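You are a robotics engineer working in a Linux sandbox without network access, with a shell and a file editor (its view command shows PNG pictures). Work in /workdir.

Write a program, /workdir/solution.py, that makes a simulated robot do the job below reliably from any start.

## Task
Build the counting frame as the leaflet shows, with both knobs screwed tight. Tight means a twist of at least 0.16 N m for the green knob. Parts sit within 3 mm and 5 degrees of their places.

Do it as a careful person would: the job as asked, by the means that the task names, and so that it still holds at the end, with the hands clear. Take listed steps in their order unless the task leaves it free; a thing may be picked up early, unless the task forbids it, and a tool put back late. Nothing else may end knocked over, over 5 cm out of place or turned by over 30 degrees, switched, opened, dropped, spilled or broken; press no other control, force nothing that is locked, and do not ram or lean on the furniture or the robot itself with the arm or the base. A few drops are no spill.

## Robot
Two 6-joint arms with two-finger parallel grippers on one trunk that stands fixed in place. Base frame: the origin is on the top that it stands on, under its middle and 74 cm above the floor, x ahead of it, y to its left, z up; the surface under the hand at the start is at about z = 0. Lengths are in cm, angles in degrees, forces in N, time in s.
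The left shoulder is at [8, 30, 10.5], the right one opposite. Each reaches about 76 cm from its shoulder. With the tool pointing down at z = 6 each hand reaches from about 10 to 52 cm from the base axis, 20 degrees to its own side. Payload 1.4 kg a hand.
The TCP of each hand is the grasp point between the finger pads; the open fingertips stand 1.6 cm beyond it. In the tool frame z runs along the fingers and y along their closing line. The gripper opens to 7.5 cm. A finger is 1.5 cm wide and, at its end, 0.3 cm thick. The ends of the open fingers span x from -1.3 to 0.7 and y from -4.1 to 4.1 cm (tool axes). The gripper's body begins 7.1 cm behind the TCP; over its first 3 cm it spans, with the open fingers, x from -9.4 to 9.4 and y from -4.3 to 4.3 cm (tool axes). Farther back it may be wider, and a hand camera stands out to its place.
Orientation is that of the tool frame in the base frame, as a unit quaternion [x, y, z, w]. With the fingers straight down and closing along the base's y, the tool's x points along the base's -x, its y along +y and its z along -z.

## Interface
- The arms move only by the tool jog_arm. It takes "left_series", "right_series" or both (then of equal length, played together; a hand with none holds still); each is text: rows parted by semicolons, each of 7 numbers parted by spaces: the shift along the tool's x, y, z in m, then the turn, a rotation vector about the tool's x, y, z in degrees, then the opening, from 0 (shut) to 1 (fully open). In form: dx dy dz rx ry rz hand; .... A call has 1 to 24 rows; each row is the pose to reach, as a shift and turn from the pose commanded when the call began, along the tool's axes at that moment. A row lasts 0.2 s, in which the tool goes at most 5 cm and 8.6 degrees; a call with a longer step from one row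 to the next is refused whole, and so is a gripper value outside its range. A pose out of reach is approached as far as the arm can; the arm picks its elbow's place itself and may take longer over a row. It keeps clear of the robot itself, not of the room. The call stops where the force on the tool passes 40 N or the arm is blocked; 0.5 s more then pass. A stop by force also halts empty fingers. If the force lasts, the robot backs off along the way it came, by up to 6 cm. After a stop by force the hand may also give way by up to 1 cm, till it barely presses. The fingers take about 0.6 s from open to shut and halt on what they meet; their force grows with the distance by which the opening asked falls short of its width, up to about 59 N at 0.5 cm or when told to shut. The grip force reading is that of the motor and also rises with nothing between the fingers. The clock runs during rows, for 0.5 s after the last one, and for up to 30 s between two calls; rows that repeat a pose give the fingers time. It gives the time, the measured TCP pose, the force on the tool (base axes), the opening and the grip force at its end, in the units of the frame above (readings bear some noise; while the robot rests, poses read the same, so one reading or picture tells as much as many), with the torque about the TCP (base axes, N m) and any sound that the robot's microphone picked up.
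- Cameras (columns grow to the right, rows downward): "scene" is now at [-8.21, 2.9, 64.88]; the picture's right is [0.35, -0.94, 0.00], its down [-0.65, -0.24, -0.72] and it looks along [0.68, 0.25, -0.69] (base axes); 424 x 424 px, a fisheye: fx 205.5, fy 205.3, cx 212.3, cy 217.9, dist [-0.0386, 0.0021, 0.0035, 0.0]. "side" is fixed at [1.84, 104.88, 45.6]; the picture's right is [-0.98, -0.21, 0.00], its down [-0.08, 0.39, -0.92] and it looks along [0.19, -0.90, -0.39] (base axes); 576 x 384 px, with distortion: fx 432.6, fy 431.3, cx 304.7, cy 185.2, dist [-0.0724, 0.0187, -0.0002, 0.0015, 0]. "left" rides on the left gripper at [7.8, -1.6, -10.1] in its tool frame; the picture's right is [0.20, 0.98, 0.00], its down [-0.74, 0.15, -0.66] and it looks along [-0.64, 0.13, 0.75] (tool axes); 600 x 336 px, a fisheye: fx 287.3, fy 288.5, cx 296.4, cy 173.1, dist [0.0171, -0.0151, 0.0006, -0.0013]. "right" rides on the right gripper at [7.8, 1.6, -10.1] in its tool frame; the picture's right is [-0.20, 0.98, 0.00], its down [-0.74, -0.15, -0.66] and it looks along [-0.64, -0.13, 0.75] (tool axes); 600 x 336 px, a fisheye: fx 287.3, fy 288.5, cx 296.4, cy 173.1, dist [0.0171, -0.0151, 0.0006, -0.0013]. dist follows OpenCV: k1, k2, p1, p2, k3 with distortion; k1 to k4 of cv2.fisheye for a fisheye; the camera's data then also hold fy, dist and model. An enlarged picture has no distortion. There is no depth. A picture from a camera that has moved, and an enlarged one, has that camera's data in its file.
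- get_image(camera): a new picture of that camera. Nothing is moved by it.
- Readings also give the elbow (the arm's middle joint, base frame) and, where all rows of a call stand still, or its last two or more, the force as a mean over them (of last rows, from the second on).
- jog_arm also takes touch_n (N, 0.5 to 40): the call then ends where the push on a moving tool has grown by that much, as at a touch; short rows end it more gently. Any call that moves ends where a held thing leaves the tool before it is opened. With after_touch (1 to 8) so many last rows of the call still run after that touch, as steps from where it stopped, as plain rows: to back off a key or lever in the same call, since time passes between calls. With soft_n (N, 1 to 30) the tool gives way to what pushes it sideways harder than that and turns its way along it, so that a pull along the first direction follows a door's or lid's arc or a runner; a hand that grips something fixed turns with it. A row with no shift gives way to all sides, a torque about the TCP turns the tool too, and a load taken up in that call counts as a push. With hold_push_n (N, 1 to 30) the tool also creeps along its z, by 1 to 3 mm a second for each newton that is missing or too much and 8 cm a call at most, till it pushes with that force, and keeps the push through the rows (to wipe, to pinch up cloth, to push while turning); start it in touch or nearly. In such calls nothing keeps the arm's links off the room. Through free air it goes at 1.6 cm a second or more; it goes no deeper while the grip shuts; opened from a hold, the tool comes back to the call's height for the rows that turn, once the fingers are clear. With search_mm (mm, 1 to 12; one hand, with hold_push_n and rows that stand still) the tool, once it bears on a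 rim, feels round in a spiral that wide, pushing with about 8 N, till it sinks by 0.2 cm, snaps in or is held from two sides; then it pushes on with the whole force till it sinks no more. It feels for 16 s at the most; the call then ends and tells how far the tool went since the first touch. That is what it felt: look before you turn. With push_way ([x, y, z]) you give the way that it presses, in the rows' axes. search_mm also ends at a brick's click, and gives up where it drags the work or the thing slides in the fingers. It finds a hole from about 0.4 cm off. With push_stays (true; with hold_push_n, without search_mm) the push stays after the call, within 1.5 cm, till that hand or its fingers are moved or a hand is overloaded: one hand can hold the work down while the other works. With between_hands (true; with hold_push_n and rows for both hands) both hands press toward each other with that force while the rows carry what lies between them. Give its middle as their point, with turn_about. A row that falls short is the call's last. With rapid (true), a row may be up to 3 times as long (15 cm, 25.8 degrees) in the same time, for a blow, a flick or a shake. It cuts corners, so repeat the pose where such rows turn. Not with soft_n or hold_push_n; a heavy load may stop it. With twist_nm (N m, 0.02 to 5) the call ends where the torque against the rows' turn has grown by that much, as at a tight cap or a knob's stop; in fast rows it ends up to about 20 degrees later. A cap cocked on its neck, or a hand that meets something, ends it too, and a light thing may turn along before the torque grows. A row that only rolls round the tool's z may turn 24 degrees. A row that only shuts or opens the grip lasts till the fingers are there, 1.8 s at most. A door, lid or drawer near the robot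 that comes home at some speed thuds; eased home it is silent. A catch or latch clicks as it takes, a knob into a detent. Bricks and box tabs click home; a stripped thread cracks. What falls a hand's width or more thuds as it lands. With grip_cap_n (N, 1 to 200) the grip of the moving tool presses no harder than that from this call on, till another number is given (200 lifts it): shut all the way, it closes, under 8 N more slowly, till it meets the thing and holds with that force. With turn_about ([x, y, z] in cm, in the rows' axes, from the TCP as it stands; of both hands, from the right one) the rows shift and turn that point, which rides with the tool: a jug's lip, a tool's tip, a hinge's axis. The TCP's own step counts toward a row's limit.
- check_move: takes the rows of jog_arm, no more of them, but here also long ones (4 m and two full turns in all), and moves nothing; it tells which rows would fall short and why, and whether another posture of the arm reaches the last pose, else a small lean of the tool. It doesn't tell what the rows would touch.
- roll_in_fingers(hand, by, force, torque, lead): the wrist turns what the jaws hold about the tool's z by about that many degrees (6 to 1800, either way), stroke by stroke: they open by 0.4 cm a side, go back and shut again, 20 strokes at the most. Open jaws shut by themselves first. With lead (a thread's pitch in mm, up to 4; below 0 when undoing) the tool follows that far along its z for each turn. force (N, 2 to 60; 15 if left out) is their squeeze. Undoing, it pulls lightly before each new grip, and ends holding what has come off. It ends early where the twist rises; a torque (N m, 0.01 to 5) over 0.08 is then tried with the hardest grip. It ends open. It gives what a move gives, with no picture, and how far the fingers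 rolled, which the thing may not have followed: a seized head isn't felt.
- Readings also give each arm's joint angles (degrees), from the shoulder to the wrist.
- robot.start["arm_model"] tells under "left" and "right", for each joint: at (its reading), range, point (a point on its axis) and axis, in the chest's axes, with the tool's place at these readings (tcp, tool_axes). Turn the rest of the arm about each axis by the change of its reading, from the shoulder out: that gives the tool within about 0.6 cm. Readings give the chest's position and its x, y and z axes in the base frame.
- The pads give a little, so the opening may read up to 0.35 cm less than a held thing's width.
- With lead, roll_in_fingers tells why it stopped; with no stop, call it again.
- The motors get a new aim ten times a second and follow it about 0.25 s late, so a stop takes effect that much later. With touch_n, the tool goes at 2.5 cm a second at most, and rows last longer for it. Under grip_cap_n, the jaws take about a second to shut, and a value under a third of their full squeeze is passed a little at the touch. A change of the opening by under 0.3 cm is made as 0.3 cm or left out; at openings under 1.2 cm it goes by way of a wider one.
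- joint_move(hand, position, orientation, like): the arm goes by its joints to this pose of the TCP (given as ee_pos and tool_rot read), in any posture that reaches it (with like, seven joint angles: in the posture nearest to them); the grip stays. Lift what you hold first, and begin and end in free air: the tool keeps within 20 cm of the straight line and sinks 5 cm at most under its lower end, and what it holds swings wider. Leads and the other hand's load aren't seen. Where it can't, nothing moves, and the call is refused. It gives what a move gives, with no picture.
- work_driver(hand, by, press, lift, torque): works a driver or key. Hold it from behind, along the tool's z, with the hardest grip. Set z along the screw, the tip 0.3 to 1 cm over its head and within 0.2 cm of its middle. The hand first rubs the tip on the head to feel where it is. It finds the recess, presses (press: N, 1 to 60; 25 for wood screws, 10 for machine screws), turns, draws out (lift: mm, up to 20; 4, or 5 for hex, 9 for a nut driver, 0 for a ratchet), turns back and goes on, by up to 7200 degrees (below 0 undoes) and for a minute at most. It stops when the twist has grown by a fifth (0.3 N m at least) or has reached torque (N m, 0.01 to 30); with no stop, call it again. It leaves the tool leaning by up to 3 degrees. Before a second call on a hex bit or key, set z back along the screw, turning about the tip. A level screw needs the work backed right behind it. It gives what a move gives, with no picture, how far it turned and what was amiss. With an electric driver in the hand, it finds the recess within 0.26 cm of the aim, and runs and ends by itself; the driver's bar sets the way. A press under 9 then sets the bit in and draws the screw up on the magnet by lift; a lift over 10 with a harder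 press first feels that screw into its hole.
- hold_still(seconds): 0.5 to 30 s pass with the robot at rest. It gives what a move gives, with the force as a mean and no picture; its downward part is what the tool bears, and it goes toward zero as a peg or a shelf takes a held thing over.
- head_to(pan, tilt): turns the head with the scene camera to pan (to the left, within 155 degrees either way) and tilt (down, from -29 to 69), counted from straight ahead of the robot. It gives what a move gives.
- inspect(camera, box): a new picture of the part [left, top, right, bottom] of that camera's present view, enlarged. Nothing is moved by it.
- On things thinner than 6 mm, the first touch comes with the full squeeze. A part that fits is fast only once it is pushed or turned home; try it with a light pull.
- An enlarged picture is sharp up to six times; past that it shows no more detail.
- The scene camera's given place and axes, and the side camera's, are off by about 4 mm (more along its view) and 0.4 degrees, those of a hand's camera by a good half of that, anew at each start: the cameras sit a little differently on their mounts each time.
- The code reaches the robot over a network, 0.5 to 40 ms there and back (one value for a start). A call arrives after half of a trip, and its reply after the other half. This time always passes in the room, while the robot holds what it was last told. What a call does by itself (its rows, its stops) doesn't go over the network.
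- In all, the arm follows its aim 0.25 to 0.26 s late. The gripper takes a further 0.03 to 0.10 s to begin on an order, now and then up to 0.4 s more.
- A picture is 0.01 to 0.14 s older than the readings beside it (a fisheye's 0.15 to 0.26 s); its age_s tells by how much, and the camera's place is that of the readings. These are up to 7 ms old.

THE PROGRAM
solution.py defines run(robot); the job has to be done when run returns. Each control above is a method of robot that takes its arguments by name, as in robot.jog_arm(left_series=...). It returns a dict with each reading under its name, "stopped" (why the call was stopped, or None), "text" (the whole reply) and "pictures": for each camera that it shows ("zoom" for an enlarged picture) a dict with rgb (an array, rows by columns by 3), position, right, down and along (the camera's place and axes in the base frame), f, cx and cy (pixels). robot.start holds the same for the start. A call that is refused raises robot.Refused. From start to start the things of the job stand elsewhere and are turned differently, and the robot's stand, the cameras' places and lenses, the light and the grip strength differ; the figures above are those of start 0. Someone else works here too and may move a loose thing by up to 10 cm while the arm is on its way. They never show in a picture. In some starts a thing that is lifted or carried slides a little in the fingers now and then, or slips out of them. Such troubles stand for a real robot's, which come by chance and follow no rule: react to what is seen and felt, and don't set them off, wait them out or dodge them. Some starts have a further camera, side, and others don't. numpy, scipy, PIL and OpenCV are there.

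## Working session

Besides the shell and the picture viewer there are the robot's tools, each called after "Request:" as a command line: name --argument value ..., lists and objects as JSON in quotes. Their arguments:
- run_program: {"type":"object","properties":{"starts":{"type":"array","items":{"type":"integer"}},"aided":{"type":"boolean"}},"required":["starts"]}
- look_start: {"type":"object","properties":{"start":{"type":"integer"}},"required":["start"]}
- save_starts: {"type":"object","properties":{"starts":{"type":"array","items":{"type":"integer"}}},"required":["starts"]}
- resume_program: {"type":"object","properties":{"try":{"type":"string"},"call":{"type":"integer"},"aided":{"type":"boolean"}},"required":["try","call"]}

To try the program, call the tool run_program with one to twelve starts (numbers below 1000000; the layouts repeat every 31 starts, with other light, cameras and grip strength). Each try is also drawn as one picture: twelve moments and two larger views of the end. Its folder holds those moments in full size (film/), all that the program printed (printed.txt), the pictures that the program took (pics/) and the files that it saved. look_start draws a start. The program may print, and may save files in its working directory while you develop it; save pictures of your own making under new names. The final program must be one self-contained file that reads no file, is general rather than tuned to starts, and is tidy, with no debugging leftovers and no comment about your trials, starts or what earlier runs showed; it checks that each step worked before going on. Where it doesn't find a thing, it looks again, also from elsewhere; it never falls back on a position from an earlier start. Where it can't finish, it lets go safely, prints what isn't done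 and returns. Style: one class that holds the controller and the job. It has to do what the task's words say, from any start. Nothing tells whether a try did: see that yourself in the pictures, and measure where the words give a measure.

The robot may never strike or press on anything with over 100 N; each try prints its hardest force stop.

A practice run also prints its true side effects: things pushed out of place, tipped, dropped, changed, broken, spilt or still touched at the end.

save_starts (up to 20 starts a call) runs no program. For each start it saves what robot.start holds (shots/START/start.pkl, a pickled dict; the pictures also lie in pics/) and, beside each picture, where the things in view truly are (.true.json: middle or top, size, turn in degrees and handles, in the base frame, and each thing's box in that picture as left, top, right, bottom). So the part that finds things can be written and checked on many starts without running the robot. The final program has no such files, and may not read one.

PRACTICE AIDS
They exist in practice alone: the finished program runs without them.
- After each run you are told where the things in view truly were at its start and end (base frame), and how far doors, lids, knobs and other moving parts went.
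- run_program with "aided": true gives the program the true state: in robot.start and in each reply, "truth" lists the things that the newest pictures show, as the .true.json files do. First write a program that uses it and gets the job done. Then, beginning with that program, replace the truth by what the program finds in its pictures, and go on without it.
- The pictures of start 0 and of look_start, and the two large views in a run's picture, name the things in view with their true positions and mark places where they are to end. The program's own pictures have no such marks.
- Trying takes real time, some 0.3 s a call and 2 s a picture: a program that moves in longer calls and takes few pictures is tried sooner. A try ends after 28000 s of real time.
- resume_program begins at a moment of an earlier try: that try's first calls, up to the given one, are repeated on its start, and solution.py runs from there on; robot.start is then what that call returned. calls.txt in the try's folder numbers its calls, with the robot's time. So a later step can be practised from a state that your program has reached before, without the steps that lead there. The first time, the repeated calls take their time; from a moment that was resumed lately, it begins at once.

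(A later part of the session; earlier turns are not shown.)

```bash
cd /workdir; ls; wc -l src/*.py core.py; cat build.sh; cat sw.sh; cat harness.py
```

```text
__pycache__
ana.py
build.sh
core.py
dev.py
ed.py
harness.py
kin.py
layouts.py
mont.py
pics
runs
shots
solution.py
src
start0
sw.sh
t1.py
t10.py
t11.py
t12.py
t13.py
t14.py
t15.py
t16.py
t17.py
t18.py
t19.py
t2.py
t20.py
t21.py
t22_knob.py
t23.py
t24.py
t25.py
t26.py
t27.py
t28.py
t3.py
t30.py
t31.py
t32.py
t4.py
t5.py
t6.py
t7.py
t8.py
t9.py
vis0.py
   242 src/a_head.py
   216 src/b_state.py
   145 src/c_motion.py
   302 src/d_vision.py
   142 src/e_plan.py
   257 src/f_handle.py
   135 src/g_survey.py
   276 src/h_job.py
  1715 core.py
  3430 total
#!/bin/bash
cd /workdir; cat src/[a-y]_*.py > core.py; python3 -c "import core"
#!/bin/bash
grep -v -E "^(left_|right_|chest|head|t:|stop|[a-z ]*joints allow|\s*$)|stops so far" | sed -E 's/ \| est-true/ e/; s/ lean 0.0//; s/ true//g; s/ +/ /g' | cut -c1-${1:-200}
"""development aids: logging, truth, overlays"""
import sys, time, pickle, json, os
sys.path.insert(0,'/workdir')
from core import *
import core
np.set_printoptions(precision=2,suppress=True,linewidth=170)
class Link:
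    def __init__(s,robot):
        s._r=robot; s.start=robot.start; s.Refused=robot.Refused; s.n=0; s.log=[]; s.truth=robot.start.get('truth'); s.t=0
    def __getattr__(s,name):
        def call(**k):
            t0=time.time(); r=getattr(s._r,name)(**k); s.n+=1; r['real']=time.time()-t0; r['wall']=time.time()
            if r.get('truth'): s.truth=r['truth']
            s.t=r.get('t',s.t)
            s.log.append((s.n,name,k,{a:b for a,b in r.items() if a not in('pictures',)}))
            if name in('jog_arm','joint_move','roll_in_fingers'):
                extra=[l for l in r['text'].split('\n') if not l.startswith(('left_','right_','chest','head','t:','truth')) and 'allow a turn' not in l and 'stops so far' not in l and 'mean' not in l]
                if extra or r['stopped']: print(f'  [{s.n}] !!',r['stopped'],extra)
            return r
        return call
class Dev(FrameBuilder):
    shots=True
    def __init__(s,robot,resume=None):
        link=robot if isinstance(robot,Link) else Link(robot)
        if resume:
            d=pickle.load(open(resume,'rb')); link.n=d.pop('_n'); s.__dict__.update(d); s.robot=link; s.turned={-9.8:0,9.8:0}|s.turned; [a.setdefault('engaged',False) for a in s.arms.values()]
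        else: super().__init__(link)
    def checkpoint(s,tag):
        d={k:v for k,v in s.__dict__.items() if k!='robot'}; d['_n']=s.robot.n
        pickle.dump(d,open(f'ck_{s.robot.n}.pkl','wb')); print(f'== {tag}: call {s.robot.n} t={s.robot.t}')
    def save(s): pickle.dump(s.robot.log,open('log.pkl','wb'))
    def overlay(s,view,names=None):
        im=np.clip(view['rgb'][:,:,::-1],0,255).astype(np.uint8).copy()
        e=s.outline(view,names or [n for n in s.things if n in s.slots])
        for u in s.project(view,s.where(view['eye']+' eye'),e['points']): cv2.circle(im,tuple(int(x) for x in np.round(u*8)),6,(255,0,255),-1,cv2.LINE_AA,3)
        return im
    def track(s,view,names=None,**k):
        if getattr(s,'dump',False):
            pickle.dump({k:v for k,v in s.__dict__.items() if k!='robot'}|{'_n':s.robot.n,'_names':names,'_view':{k:(v.astype(np.uint8) if k=='rgb' else v) for k,v in view.items() if k in('rgb','eye','given','focal','centre','fisheye')}},open(f'tr_{s.robot.n:04d}.pkl','wb'))
        r=super().track(view,names,**k)
        if s.shots: cv2.imwrite(f'ov_{s.robot.n:04d}_{view["eye"]}.jpg',s.overlay(view,names),[1,88])
        return r
    def from_truth(s,tr,noise=0):
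        cnt={}; rods=[]; beads=[]
        for t in tr:
            n=t['name']; c=np.array(t['centre'],float); y=t['yaw']
            if 'base' in n: s.put('base','base',upright([c[0],c[1],0],y),[.1,.1,0,0,0,.5])
            elif 'rail' in n: s.put('rail','rail',upright([c[0],c[1],0],y),[.1,.1,0,0,0,.5])
            elif 'tray' in n: pass
            elif 'rod' in n: rods.append((c,y))
            else:
                k='knob' if 'knob' in n else n.split()[0]; cnt[k]=cnt.get(k,0)+1
                s.put(f'{k} {cnt[k]}',k,upright(c),[.1,.1,0,0,0,0])
                if k!='knob': beads.append((c,y))
        if beads: m=np.mean([c for c,y in beads],0); s.put('tray','tray',upright([m[0],m[1],0],beads[0][1]),[0]*6)
        m=np.mean([c for c,y in rods],0); s.put('holder','holder',upright([m[0],m[1],0],heading(rods[-1][0]-rods[0][0])),[0]*6)
        for i,(c,y) in enumerate(rods): s.put(f'rod {i+1}','rod',upright([c[0],c[1],.5]),[.3,.3,0,2,2,0])
    def true_of(s,name):
        w=s.where(name); kind=s.things[name]['kind']; key={'base':'base','rail':'rail','rod':'rod','knob':'knob'}.get(kind,kind)
        c=carry(w,{'base':[0,0,9.3],'rail':[0,0,.85],'rod':[0,0,8]}.get(kind,[0,0,0]))
        ts=[t for t in s.robot.truth or [] if key in t['name']]
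        if not ts: return None
        t=min(ts,key=lambda t:np.linalg.norm(c-t['centre']))
        return f"{name}: true {t['centre']} yaw {t['yaw']} tilt {t['tilt']} | est-true {c-t['centre']} lean {lean(w):.1f}"

class T(Dev):
    """prints what happens"""
    focus='base'; t0=time.time(); allswings=False; skip=()
    def steps_left(s): return [x for x in super().steps_left() if not any(k in x[0] for k in s.skip)]
    def say(s,*a): print(f'  [{s.robot.n}]',*a,flush=True)
    def truth_of(s,name):
        if name not in s.things: return ''
        r=s.true_of(name); return r or ''
    def track(s,view,names=None):
        a={n:s.where(n)[:3,3] for n in(s.focus,'base') if n in s.things}
        sup=super().track(view,names)
        s.say('see',view['eye'],f'f{view["focal"][0]:.0f}',' '.join(f'{k}:{v[0]:.2f}/{v[1]}'+(f' {s.where(k)[:3,3]-a[k]}' if k in a else '') for k,v in sorted(sup.items()) if k in a or v[0]<.25 and v[1]>10))
        return sup
    def confirm(s,view,doubts):
        log=[]; names=list(doubts); a={n:s.where(n)[:3,3] for n in names}
        def tr(view,names=None):
            r=FrameBuilder.track(s,view); log.append(' '.join(f'{r.get(n,(0,0))[0]:.2f}/{r.get(n,(0,0))[1]}' for n in doubts)); return r
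        s.pre_dump(view,doubts); s.track=tr
        try: return super().confirm(view,doubts)
        finally:
            del s.track; cv2.imwrite(f'ov_{s.robot.n:04d}_{view["eye"]}.jpg',s.overlay(view),[1,88])
            s.say('confirm',view['eye'],names,' | '.join(log),*[s.where(n)[:3,3]-a[n] for n in names])
    def pre_dump(s,view,doubts):
        if getattr(s,'dump',False): pickle.dump({k:v for k,v in s.__dict__.items() if k!='robot'}|{'_n':s.robot.n,'_doubts':doubts,'_view':{k:(v.astype(np.uint8) if k=='rgb' else v) for k,v in view.items() if k in('rgb','eye','given','focal','centre','fisheye')}},open(f'tr_{s.robot.n:04d}.pkl','wb'))
    def err(s,hand,goal):
        w=s.where(hand); return f'{w[:3,3]-goal[:3,3]} rot {turn_vector(w[:3,:3]@goal[:3,:3].T).round(1)}'
    def settle(s,hand,posture,points,within):
        n=s.robot.n; e=s.astray(hand,posture,points); super().settle(hand,posture,points,within); s.say(f'settle x{s.robot.n-n} {e:.2f} -> {s.astray(hand,posture,points):.2f}')
    def nod(s,hand,angle):
        r=super().nod(hand,angle); s.say(f'nod short {r:.2f} F',s.reading[hand+'_wrist_force'],s.truth_of(s.focus)); return r
    def glide(s,hand,goal,*a,**k):
        r=super().glide(hand,goal,*a,**k); s.say('glide',s.err(hand,goal),'F',s.reading[hand+'_wrist_force']); return r
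    def travel(s,hand,goal):
        t=time.time(); super().travel(hand,goal); s.say('travel',hand,s.err(hand,goal) if np.ndim(goal)==2 else '',s.arms[hand]['angles'].round(),round(time.time()-t,1))
    def approach(s,hand,name,tool):
        s.focus=name; print('APPROACH',hand,name,tool[:3,3],'tilt',round(180-lean(tool))); super().approach(hand,name,tool); s.say('at',s.truth_of(name))
    def take(s,hand,name,tool):
        super().take(hand,name,tool); s.say('taken: width',s.width(hand),'grip',s.things[name]['pose'][:3,3],s.truth_of(name))
    def poise(s,hand,*a):
        r=super().poise(hand,*a); s.say('poised',s.truth_of(s.focus),'| base',s.truth_of('base').split('|')[-1]); return r
    def swing(s,hand,point,grip,az,**k):
        r=super().swing(hand,point,grip,az,**k)
        if 'push' in k or s.allswings: s.say('swing',k.get('push'),round(s.turned.get(s.things[s.focus]['pose'][0,3],0)),r,np.round([az[0],az[-1]]),'M',s.reading[hand+'_torque'],'F',s.reading[hand+'_wrist_force'],f'z {s.where(s.focus)[2,3]:.2f}',s.truth_of(s.focus).split(': ')[-1],s.truth_of('base').split(': ')[-1].split('|')[0])
        return r
    def survey(s):
        super().survey(); print('SURVEY wanting',s.wanting())
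        for n in s.named(*HANDLING): print('    ',s.truth_of(n) or (n,s.where(n)[:3,3]))
    def step(s,f,*a):
        s.checkpoint(f'{f.__name__}{a} real {time.time()-s.t0:.0f}'); f(*a); print('  done',s.truth_of(s.focus))
    def fit_rod(s,*a): s.step(super().fit_rod,*a)
    def thread_bead(s,*a): s.step(super().thread_bead,*a)
    def fit_rail(s,*a): s.step(super().fit_rail,*a)
    def start_knob(s,*a): s.step(super().start_knob,*a)
    def tighten(s,*a): s.step(super().tighten,*a)
    def shift_base(s,*a): s.step(super().shift_base,*a)
def go(robot,resume=None,dump=False,skip=(),cls=None):
    d=(cls or T)(robot,resume=resume); d.dump=dump; d.skip=skip
    try:
        if resume: d.work(True)
        else: d.build()
    finally:
        d.save(); print('real time',round(time.time()-T.t0),'calls',d.robot.n,'t',d.robot.t)
```

```bash
cd /workdir; cat src/a_head.py src/b_state.py
```

```text
"""Builds the counting frame: three rods, nine beads, the top rail and two knobs.

One Kalman filter holds the poses of all parts together with the errors of the
arms and cameras. It is fed with the parts' outlines as the cameras see them,
and every grip and fit is steered by it.

Lengths are in cm, angles in degrees, and poses are 4 x 4 matrices.
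"""
from itertools import permutations, product

import cv2
import numpy as np
from scipy.sparse.csgraph import shortest_path
from scipy.spatial import ConvexHull
from scipy.spatial.transform import Rotation

HANDS = ('left', 'right')
JOINTS = [0, 1, 3, 4, 5, 6]             # the entries of a joint reading that move
UP = np.array([0.0, 0.0, 1.0])
FULL_OPENING = 7.5
SHOULDER = np.eye(6)[1]                 # the joint that lifts and lowers the whole arm
JOINT_MARGIN = np.array([4, 4, 4, 3.5, 8, 4])
SEAT = np.array([-0.25, 0.0, 0.9])      # where on the pads a part is held, in the tool's frame
PLAY = np.array([0.2, 0.15, 0.12, 0.15, 0.2, 0.25])     # by which a joint may differ from its reading from move to move
STIFFNESS = np.array([80, 80, 80, 10, 10, 10])          # of the joints, in N m to the radian
DELAY = np.array([0, 0, 0, 0.42, 0.42, 0.42])           # the rows by which the wrist's joints follow later than the others
FREE = np.inf
PARKED = np.array([-140.0, 15, 62, 80, 90, 0])          # swung back, out of the head's view of the table
WAITING = np.array([-65.0, 0, 62, 84, 90, 0])           # swung aside with a part, but still over the table
SLIDE = [0.4, 0.4, 0.4, 3, 3, 3]        # by which a part may slide and turn in the fingers
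NUDGE = [1.2, 1.2, 0, 0, 0, 4]          # by which a thing may have been moved and still be followed
CREEP = [0.1, 0.1, 0, 0, 0, 0.4]        # by which the base moves as it is worked on
LIFT = 3.2                              # by which a part is lifted clear of where it stood
CHART_STEP = 0.25                       # cm to a pixel on a plan of the table
MAST = np.array([(0, 0, 2, 5.5), (0, 0, 8, 4.5)] + [(-0.15 * z, 0, z, 3.0) for z in range(12, 50, 4)])    # as balls

# The parts. The base's x runs from the "2" hole to the "4" hole, with the digits on its -y side.
PLATE_TOP = 2.8
HOLE_FLOOR = 0.7
POST_X = 9.8
POST_TOP = 15.8
STUD_TOP = 18.6
ROD_LENGTH = 16.0
HOLDER_PITCH = 4.5
HOLDER_FLOOR = 0.5
HOLDER_TOP = 2.5
TRAY_FLOOR = 0.5
BEAD_HEIGHT = 2.6
BEAD_RADIUS = 1.6
RAIL_HEIGHT = 1.7
KNOB_HEIGHT = 2.4
THREAD_PITCH = 0.1
THREAD_ANGLE = 2160                     # through which a knob turns from its first thread to its seat
TIGHT = 0.26                            # N m over the idle reading: the task's 0.16, with a margin
KNOB_SEATED = POST_TOP + RAIL_HEIGHT + KNOB_HEIGHT / 2
ROWS = (('red', 2, -5.0), ('yellow', 3, 0.0), ('blue', 4, 5.0))     # colour, beads, x of the hole
COLOURS = ('red', 'yellow', 'blue')
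LACQUERS = COLOURS + ('green',)


def unit(v):
    v = np.asarray(v, float)
    return v / (np.linalg.norm(v, axis=-1, keepdims=True) + 1e-12)


def turn(vector):
    """The rotation matrix of a rotation vector."""
    return Rotation.from_rotvec(vector, degrees=True).as_matrix()


def turn_vector(matrix):
    return Rotation.from_matrix(matrix).as_rotvec(degrees=True)


def pose(position=(0, 0, 0), rotation=np.eye(3)):
    position, rotation = np.asarray(position, float), np.asarray(rotation, float)
    result = np.zeros(np.broadcast_shapes(position.shape[:-1], rotation.shape[:-2]) + (4, 4))
    result[..., :3, :3], result[..., :3, 3], result[..., 3, 3] = rotation, position, 1
    return result


def upright(position, yaw=0.0):
    return pose(position, turn(np.multiply.outer(yaw, UP)))


def inverse(frame):
    return np.linalg.inv(frame)


def carry(frame, points):
    """Points of a frame (or of each of several frames), given in its parent's."""
    points = np.asarray(points, float)
    origin = frame[..., :3, 3] if points.ndim == 1 else frame[..., None, :3, 3]
    return points @ np.swapaxes(frame[..., :3, :3], -1, -2) + origin


def heading(vector):
    return np.degrees(np.arctan2(vector[..., 1], vector[..., 0]))


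def lean(frame):
    """The angle between a frame's z and the vertical."""
    return np.degrees(np.arccos(np.clip(frame[2, 2], -1, 1)))


def twists(frame):
    """The twists, as columns, of unit shifts along and unit turns about a frame's axes."""
    axes = frame[:3, :3]
    rate = np.radians(axes)
    return np.block([[axes, np.cross(frame[:3, 3], rate.T).T], [np.zeros((3, 3)), rate]])


def tool_rotation(azimuth, tilt):
    """Fingers down, then tilted outward toward the azimuth; they close on a level line."""
    azimuth, tilt = np.broadcast_arrays(azimuth, tilt)
    angles = np.stack([azimuth, -tilt], -1)
    return Rotation.from_euler('ZY', angles, degrees=True).as_matrix() @ np.diag([-1.0, 1.0, -1.0])


def solid(points, paint=None):
    """A convex solid. One with a paint is tracked by its outline; the paint 'hole' marks a hole's mouth."""
    points = np.array(points, float)
    planes = np.unique(ConvexHull(points).equations.round(4), axis=0)
    low, high = points.min(0), points.max(0)
    return dict(points=points, planes=planes, paint=paint, middle=(low + high) / 2, half=(high - low) / 2)


def block(half_x, half_y, foot, top, paint=None):
    return solid([(x, y, z) for x in (-half_x, half_x) for y in (-half_y, half_y) for z in (foot, top)], paint)


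def lathe(profile, paint=None, x=0.0, sides=24):
    """A turned solid from its (radius, z) profile."""
    angles = np.linspace(0, 2 * np.pi, sides, endpoint=False)
    scale = 1 + (np.pi / sides) ** 2 / 3
    return solid([(x + scale * r * np.cos(a), scale * r * np.sin(a), z) for r, z in profile for a in angles], paint)


def finger(side):
    """A finger as two convex pieces, with its pad in the plane y = 0."""
    cuts = ((1.6, -0.65, 0.45, 0.0, 0.28), (-1.3, -2.9, 0.7, 0.04, 0.65),
            (-4.3, -5.2, 0.93, 0.1, 1.9), (-7.0, -7.3, 1.1, 0.15, 2.4))     # z, x range, y range
    rings = [[(x, side * y, z) for x in (x0, x1) for y in (y0, y1)] for z, x0, x1, y0, y1 in cuts]
    return [solid(rings[0] + rings[1], 'dark'), solid(rings[1] + rings[2] + rings[3])]


def bead(paint):
    angles = np.linspace(-1, 1, 13) * np.arcsin(BEAD_HEIGHT / 2 / BEAD_RADIUS)
    return [lathe(BEAD_RADIUS * np.column_stack([np.cos(angles), np.sin(angles)]), paint)]


SHAPES = {
    'base': [block(11.8, 4.0, 0, PLATE_TOP, 'wood')]
    + [lathe([(0.9, PLATE_TOP), (0.9, POST_TOP - 0.12), (0.78, POST_TOP)], 'wood', x) for x in (-POST_X, POST_X)]
    + [lathe([(0.29, POST_TOP), (0.29, STUD_TOP - 0.08), (0.22, STUD_TOP)], 'steel', x) for x in (-POST_X, POST_X)]
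    + [lathe([(0.55, PLATE_TOP - 0.12), (0.55, PLATE_TOP - 0.1)], 'hole', x) for _, _, x in ROWS],
    'rod': [lathe([(0.35, 0), (0.5, 0.15), (0.5, ROD_LENGTH - 0.15), (0.35, ROD_LENGTH)], 'wood')],
    'rail': [block(11.8, 1.6, 0, RAIL_HEIGHT, 'wood')],
    'knob': [lathe([(0.88, -1.2), (1.25, -0.72), (1.37, 0.2), (1.23, 0.78), (0.77, 1.16), (0.3, 1.22)], 'green')],
    'red': bead('red'), 'yellow': bead('yellow'), 'blue': bead('blue'),
    'holder': [block(7.0, 3.3, 0, HOLDER_TOP)],
    'tray': [block(11.25, 11.25, 0, TRAY_FLOOR)],
    'leaflet': [block(1.0, 22.0, 0, 31)],
    'finger+': finger(1), 'finger-': finger(-1),
    'palm': [solid([(x, y, z) for x in (-9, 0) for y in (-4.5, 4.5) for z in (-10, -6.9)])],
    'footing': [block(5, 5, 0, 0.5)] + [solid([(x, side * y, z) for x in (0.5, 10) for y in (19, 38) for z in (0, 0.3)])
                                        for side in (-1, 1)],
    'mount': [],
}


def lattice(xs, ys, zs):
    return np.array([(x, y, z) for x in xs for y in ys for z in zs], float)


def circle(radius, z, count):
    angles = np.linspace(0, 2 * np.pi, count, endpoint=False)
    return np.column_stack([radius * np.cos(angles), radius * np.sin(angles), np.full(count, z)])


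def pattern(paint, rest, yaws, least, spread, inside, *outside):
    """What a thing looks like at rest on the table: points that show its paint, and points round it that do not.

    A find counts from the least fit on, and has the given spread.
    """
    outside = np.vstack(outside)
    weights = np.append(np.full(len(inside), 1 / len(inside)), np.full(len(outside), -1 / len(outside)))
    return dict(paint=paint, rest=rest, yaws=yaws, least=least, spread=spread,
                points=np.vstack([inside, outside]), weights=weights)


def ball_pattern(paint, radius, height):
    return pattern(paint, pose(height * UP), [0], 0.5, [1, 1, 0, 0, 0, 0],
                   np.vstack([circle(0.75 * radius, height, 12), circle(0.45 * radius, height, 6)]),
                   circle(1.7 * radius, height, 12))


LEAFLET_REST = pose(rotation=turn([0, 30, 0]))
LENGTHWISE = np.linspace(-11, 11, 9)
PATTERNS = {
    'leaflet': pattern('white', LEAFLET_REST, range(-60, 61, 4), 0.6, [0] * 6,
                       carry(LEAFLET_REST, np.vstack([lattice([0], np.linspace(-20, 20, 9), [0.7, 2]), lattice([0], [-20.5, 20.5], [4, 7, 10, 13])])),
                       lattice([-1.5], np.linspace(-20, 20, 9), [0]), carry(LEAFLET_REST, lattice([0], [-23, 23], [1, 4, 7, 10]))),
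    'base': pattern('wood', pose(), range(0, 180, 4), 0.5, [1, 1, 0, 0, 0, 3],
                    np.vstack([lattice(LENGTHWISE, [-3.5, 0, 3.5], [1.4]), lattice([-POST_X, POST_X], [0], [8, 11, 14])]),
                    lattice(LENGTHWISE, [-5.8, 5.8], [1.4]), lattice([-13.6, 13.6], [-3, -1, 1, 3], [1.4])),
    'rail': pattern('wood', pose(), range(0, 180, 3), 0.7, [1, 1, 0, 0, 0, 3], lattice(LENGTHWISE, [-1.2, 1.2], [0.85]),
                    lattice(LENGTHWISE, [-2.9, 2.9], [0.85]), lattice([-13.1, 13.1], [-1, 0, 1], [0.85])),
    'rod': pattern('wood', pose(HOLDER_FLOOR * UP), range(0, 360, 30), 0.75, [1, 1, 0, 2, 2, 0],
                   np.linspace([0, -0.2, 3.2], [0, 0.2, 15.8], 12),
                   lattice([0], [-1.4, 1.4], [4, 7, 10, 13, 16]), lattice([0], [0], [0, 0.8, 17.7, 18.5])),
    'knob': ball_pattern('green', 1.3, KNOB_HEIGHT / 2),
    **{colour: ball_pattern(colour, BEAD_RADIUS, TRAY_FLOOR + BEAD_HEIGHT / 2) for colour in COLOURS},
}
STOCK = {'leaflet': 1, 'base': 1, 'rail': 1, 'rod': 3, **{colour: count for colour, count, _ in ROWS}, 'knob': 2}

def grips(*holds):
    """Tool poses in a part's frame, each from the x and z of the spot held and the tool's tilt."""
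    xs, zs, tilts = np.array(holds, float).T
    return pose(np.column_stack([xs, 0 * xs, zs]), tool_rotation(0, tilts)) @ pose(-SEAT)


# How each kind of part is handled: its width in the fingers, the opening to come with, and the grips to choose from.
BALL_TILTS = (-35, -27, -15, 0, 8, 14, 20, 27, 35, 43)
HANDLING = {
    'base': dict(width=1.7, opening=4.0, spins=[0], grips=np.vstack([
        upright([x, 0, 0], azimuth) @ grips((0, 12.5, 14), (0, 12.5, 26))
        for x in (-POST_X, POST_X) for azimuth in range(0, 360, 20)])),
    'rod': dict(width=0.9, opening=3.0, spins=range(0, 360, 15), grips=grips(
        (0, 14, 14), (0, 12.5, 8), (0, 12.5, 14), (0, 12.5, 20), (0, 11, 26), (0, 14, 26), (0, 12.5, 35))),
    'rail': dict(width=3.1, opening=5.2, spins=[0, 180], grips=grips(
        *[(x, 1.3, tilt) for x in (0, -5, 5) for tilt in (14, 20, 27, 35, 43)])),
    'knob': dict(width=2.65, opening=4.6, spins=range(0, 360, 15), grips=grips(*[(0, 0.2, tilt) for tilt in BALL_TILTS])),
    **{colour: dict(width=3.05, opening=4.8, spins=range(0, 360, 15), grips=grips(*[(0, 0, tilt) for tilt in BALL_TILTS]))
       for colour in COLOURS},
}


class Trouble(Exception):
    """A step did not work."""


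class FrameBuilder:
    """The controller and the job."""

    def __init__(self, robot):
        self.robot = robot
        self.random = np.random.default_rng(0)
        self.cov = np.zeros((0, 0))     # of all errors that the filter estimates
        self.slots = {}                 # where a thing's errors are in cov
        self.things = {}                # name: kind, parent, pose in the parent's frame
        self.adrift = set()             # things in the filter that are being looked for anew
        self.tight = set()              # the x of each post whose knob is tight
        self.turned = {-POST_X: 0, POST_X: 0}       # how far the knob on each post has been turned
        self.arms = {}
        self.lenses = {}
        self.head = np.eye(4)           # the scene camera's pose as the robot gives it
        self.reading = robot.start
        self.put('trunk', 'mount', np.eye(4), [0, 0, 0, 1.2, 1.5, 0])
        self.things['footing'] = dict(kind='footing', parent=None, pose=np.eye(4))
        for hand in HANDS:
            self.add_arm(hand)
        self.take_reading(robot.start)
        for eye in ('scene',) + HANDS:
            self.add_camera(eye)

    # ---- The estimated state -------------------------------------------------------------

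    def reserve(self, name, spread):
        if name not in self.slots:
            self.slots[name] = len(self.cov) + np.arange(6)
            self.cov = np.pad(self.cov, (0, 6))
        slot = self.slots[name]
        self.cov[slot, :] = self.cov[:, slot] = 0
        self.cov[slot, slot] = np.square(spread)

    def add_arm(self, hand):
        model = self.reading['arm_model'][hand]
        chest = np.array(self.reading['chest position'])
        axes, points = unit(np.array(model['axis'])[JOINTS]), np.array(model['point'])[JOINTS] + chest
        screws = np.zeros((6, 4, 4))
        screws[:, :3, :3] = np.cross(np.eye(3)[None], axes[:, None])
        screws[:, :3, 3] = np.cross(points, axes)
        tool = pose(np.array(model['tcp']) + chest, turn(turn_vector(np.array(model['tool_axes']).T)))
        limits = np.array(model['range'])[JOINTS]
        self.arms[hand] = dict(
            axes=axes, points=points, screws=screws, tool=tool, at=np.array(model['at'])[JOINTS],
            low=limits[:, 0] + JOINT_MARGIN, high=limits[:, 1] - JOINT_MARGIN,
            bias=np.zeros(6), play=np.zeros(6), angles=np.array(model['at'])[JOINTS],
            command=self.read_pose(hand), way=np.zeros(6), trim=np.zeros(6), opening=FULL_OPENING, held=None,
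            engaged=False)
        self.put(hand + ' mount', 'mount', np.eye(4), [2, 2, 2, 0.3, 0.3, 0.2], 'trunk')
        self.reserve((hand, 'bias'), [0.8, 1.0, 1.0, 2.5, 2.0, 2.0])
        self.reserve((hand, 'play'), PLAY)
        self.pin(hand, [0, 0, 0], None, tool[:3, 3], [0.25] * 3)        # the readings are zeroed at the home pose
        for kind in ('finger+', 'finger-', 'palm'):
            self.things[f'{hand} {kind}'] = dict(kind=kind, parent=hand, pose=np.eye(4))

    def add_camera(self, eye):
        view = self.make_view(eye, self.robot.start['pictures'][eye])
        self.lenses[eye] = {key: view[key] for key in ('focal', 'centre', 'fisheye', 'size', 'tint')}
        if eye == 'scene':
            self.head = view['given']
            self.put(eye + ' eye', 'mount', np.eye(4), [0.3, 0.3, 0.5, 0.35, 0.35, 0.35], 'head')
        else:
            mount = self.arms[eye]['mount'] = inverse(self.motor_pose(eye, self.arms[eye]['angles'])) @ view['given']
            self.put(eye + ' eye', 'mount', mount, [0.17, 0.17, 0.25, 0.2, 0.2, 0.2], eye)

    def put(self, name, kind, local, spread, parent=None):
        """Enters a thing anew, with the spread of its shift and turn in its own axes."""
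        self.things[name] = dict(kind=kind, parent=parent, pose=local)
        self.reserve(name, spread)

    def loosen(self, name, spread, frame=None):
        """Lets a thing have shifted and turned by about so much, in its own or another frame."""
        own = self.where(name)
        link = np.linalg.solve(twists(own), twists(own if frame is None else frame)) * spread
        self.cov[np.ix_(self.slots[name], self.slots[name])] += link @ link.T

    def where(self, name):
        """The estimated true pose of a thing or of a hand's TCP."""
        if name is None:
            return np.eye(4)
        if name == 'head':
            return self.head
        if name in HANDS:
            return self.tool_pose(name, self.true_angles(name))
        thing = self.things[name]
        return self.where(thing['parent']) @ thing['pose']

    def true_angles(self, hand):
        arm = self.arms[hand]
        return arm['angles'] + arm['bias'] + arm['play']

    def sway(self, name):
        """The twist that each of the filter's errors gives to a thing."""
        result = np.zeros((6, len(self.cov)))
        if name in HANDS:
            result = self.sway(name + ' mount')
            axes, points = self.joint_axes(name, self.chain(name, self.true_angles(name)))
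            for part in ('bias', 'play'):
                result[:, self.slots[name, part]] = np.radians(np.hstack([np.cross(points, axes), axes]).T)
        elif name in self.things:
            result = self.sway(self.things[name]['parent'])
            if name in self.slots:
                result[:, self.slots[name]] = twists(self.where(name))
        return result

    def correct(self, errors):
        for name, slot in self.slots.items():
            step = errors[slot]
            if name in self.things:
                self.things[name]['pose'] = self.things[name]['pose'] @ pose(step[:3], turn(step[3:]))
            elif name[0] in HANDS:
                self.arms[name[0]][name[1]] = self.arms[name[0]][name[1]] + step

    def attach(self, name, parent):
        """From now on a thing moves with another."""
        own = self.where(name)
        link = np.eye(len(self.cov))
        link[self.slots[name]] = np.linalg.solve(twists(own), self.sway(name) - self.sway(parent))
        self.cov = link @ self.cov @ link.T
        self.things[name].update(parent=parent, pose=inverse(self.where(parent)) @ own)

    def pin(self, name, point, other, place, spread):
        """Tells the filter that a point of a thing lies at a place of another, along the axes given a spread."""
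        frame, point = self.where(other), carry(self.where(name), point)
        known = np.isfinite(spread)
        sway = self.sway(name) - self.sway(other)
        rates = (frame[:3, :3].T @ (sway[:3] + np.cross(sway[3:].T, point).T))[known]
        gain = self.cov @ rates.T @ np.linalg.inv(rates @ self.cov @ rates.T + np.diag(np.square(spread)[known]))
        self.correct(gain @ (place - carry(inverse(frame), point))[known])
        self.cov -= gain @ rates @ self.cov

    def doubt(self, name, other, point):
        """The spread, along x, y and z, of one thing's place against another's at a point."""
        sway = self.sway(name) - self.sway(other)
        shift = sway[:3] + np.cross(sway[3:].T, point).T
        return np.sqrt(np.abs(np.diag(shift @ self.cov @ shift.T)))

    def named(self, *kinds):
        return [name for name, thing in self.things.items() if thing['kind'] in kinds]

    def loose(self, *kinds):
        return [name for name in self.named(*kinds) if self.things[name]['parent'] != 'base']

    def fitted(self, *kinds, x=None):
        """The parts of some kinds, or of any, that are on the base; with an x, those at that hole or post."""
        return [name for name in self.named(*(kinds or HANDLING)) if self.things[name]['parent'] == 'base'
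                and (x is None or abs(self.things[name]['pose'][0, 3] - x) < 2)]

    def carrying(self):
        return any(arm['held'] for arm in self.arms.values())

    def snapshot(self):
        return (self.cov.copy(), {name: dict(thing) for name, thing in self.things.items()},
                {hand: (arm['bias'], arm['play']) for hand, arm in self.arms.items()})

    def restore(self, snapshot):
        self.cov, self.things = snapshot[0].copy(), {name: dict(thing) for name, thing in snapshot[1].items()}
        for hand, arm in self.arms.items():
            arm['bias'], arm['play'] = snapshot[2][hand]

    # ---- Kinematics ----------------------------------------------------------------------

    def chain(self, hand, angles):
        """How each link has moved from its pose in the arm's model."""
        arm = self.arms[hand]
        change = np.radians(angles - arm['at'])[..., None, None]
        links = np.eye(4) + np.sin(change) * arm['screws'] + (1 - np.cos(change)) * (arm['screws'] @ arm['screws'])
        links[..., 0, :, :] = self.where(hand + ' mount') @ links[..., 0, :, :]
        for i in range(1, 6):
            links[..., i, :, :] = links[..., i - 1, :, :] @ links[..., i, :, :]
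        return links

    def joint_axes(self, hand, links):
        arm = self.arms[hand]
        rotations = links[..., :3, :3]
        return ((rotations @ arm['axes'][..., None])[..., 0],
                (rotations @ arm['points'][..., None])[..., 0] + links[..., :3, 3])

    def tool_pose(self, hand, angles):
        return self.chain(hand, angles)[..., 5, :, :] @ self.arms[hand]['tool']

    def motor_pose(self, hand, angles):
        """The tool pose that the robot reads, or is to be given, for its motors' angles."""
        return inverse(self.where(hand + ' mount')) @ self.tool_pose(hand, angles)

    def motor_angles(self, hand, reading, seed):
        return self.solve(hand, self.where(hand + ' mount') @ reading, seed)[0][0]

    def solve(self, hand, poses, seed=None):
        """Joint angles for tool poses, and their distance from the joints' limits (below 0: out of reach)."""
        arm = self.arms[hand]
        poses = np.reshape(poses, (-1, 4, 4))
        if seed is None:
            bearing = heading(poses[:, :3, 3] - arm['points'][0])
            roll = (heading(poses[:, :3, 1]) - 90 - bearing + 180) % 360 - 180
            seed = np.tile([0.0, 10, 90, 60, 90, 0], (len(poses), 1))
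            seed[:, 0], seed[:, 5] = bearing * arm['axes'][0, 2], roll * arm['axes'][5, 2]
        angles = np.array(np.broadcast_to(seed, (len(poses), 6)), float)
        weights = np.array([1, 1, 1, 20, 20, 20.0])
        for _ in range(30):
            links = self.chain(hand, angles)
            now = links[:, 5] @ arm['tool']
            axes, points = self.joint_axes(hand, links)
            error = weights * np.hstack([poses[:, :3, 3] - now[:, :3, 3], np.radians(
                turn_vector(poses[:, :3, :3] @ now[:, :3, :3].transpose(0, 2, 1)))])
            if np.abs(error).max() < 1e-3:
                break
            rates = weights * np.concatenate([np.cross(axes, now[:, None, :3, 3] - points), axes], 2)
            step = np.degrees(np.linalg.solve(rates @ rates.transpose(0, 2, 1) + 0.5 * np.eye(6),
                                              rates @ error[..., None])[..., 0])
            angles += step * np.minimum(1, 25 / (np.abs(step).max(1, keepdims=True) + 1e-9))
        motors = angles - arm['bias']
        margin = np.minimum(motors - arm['low'], arm['high'] - motors).min(1)
        return angles, np.where(np.abs(error).max(1) < 0.02, margin, -99.0)
```

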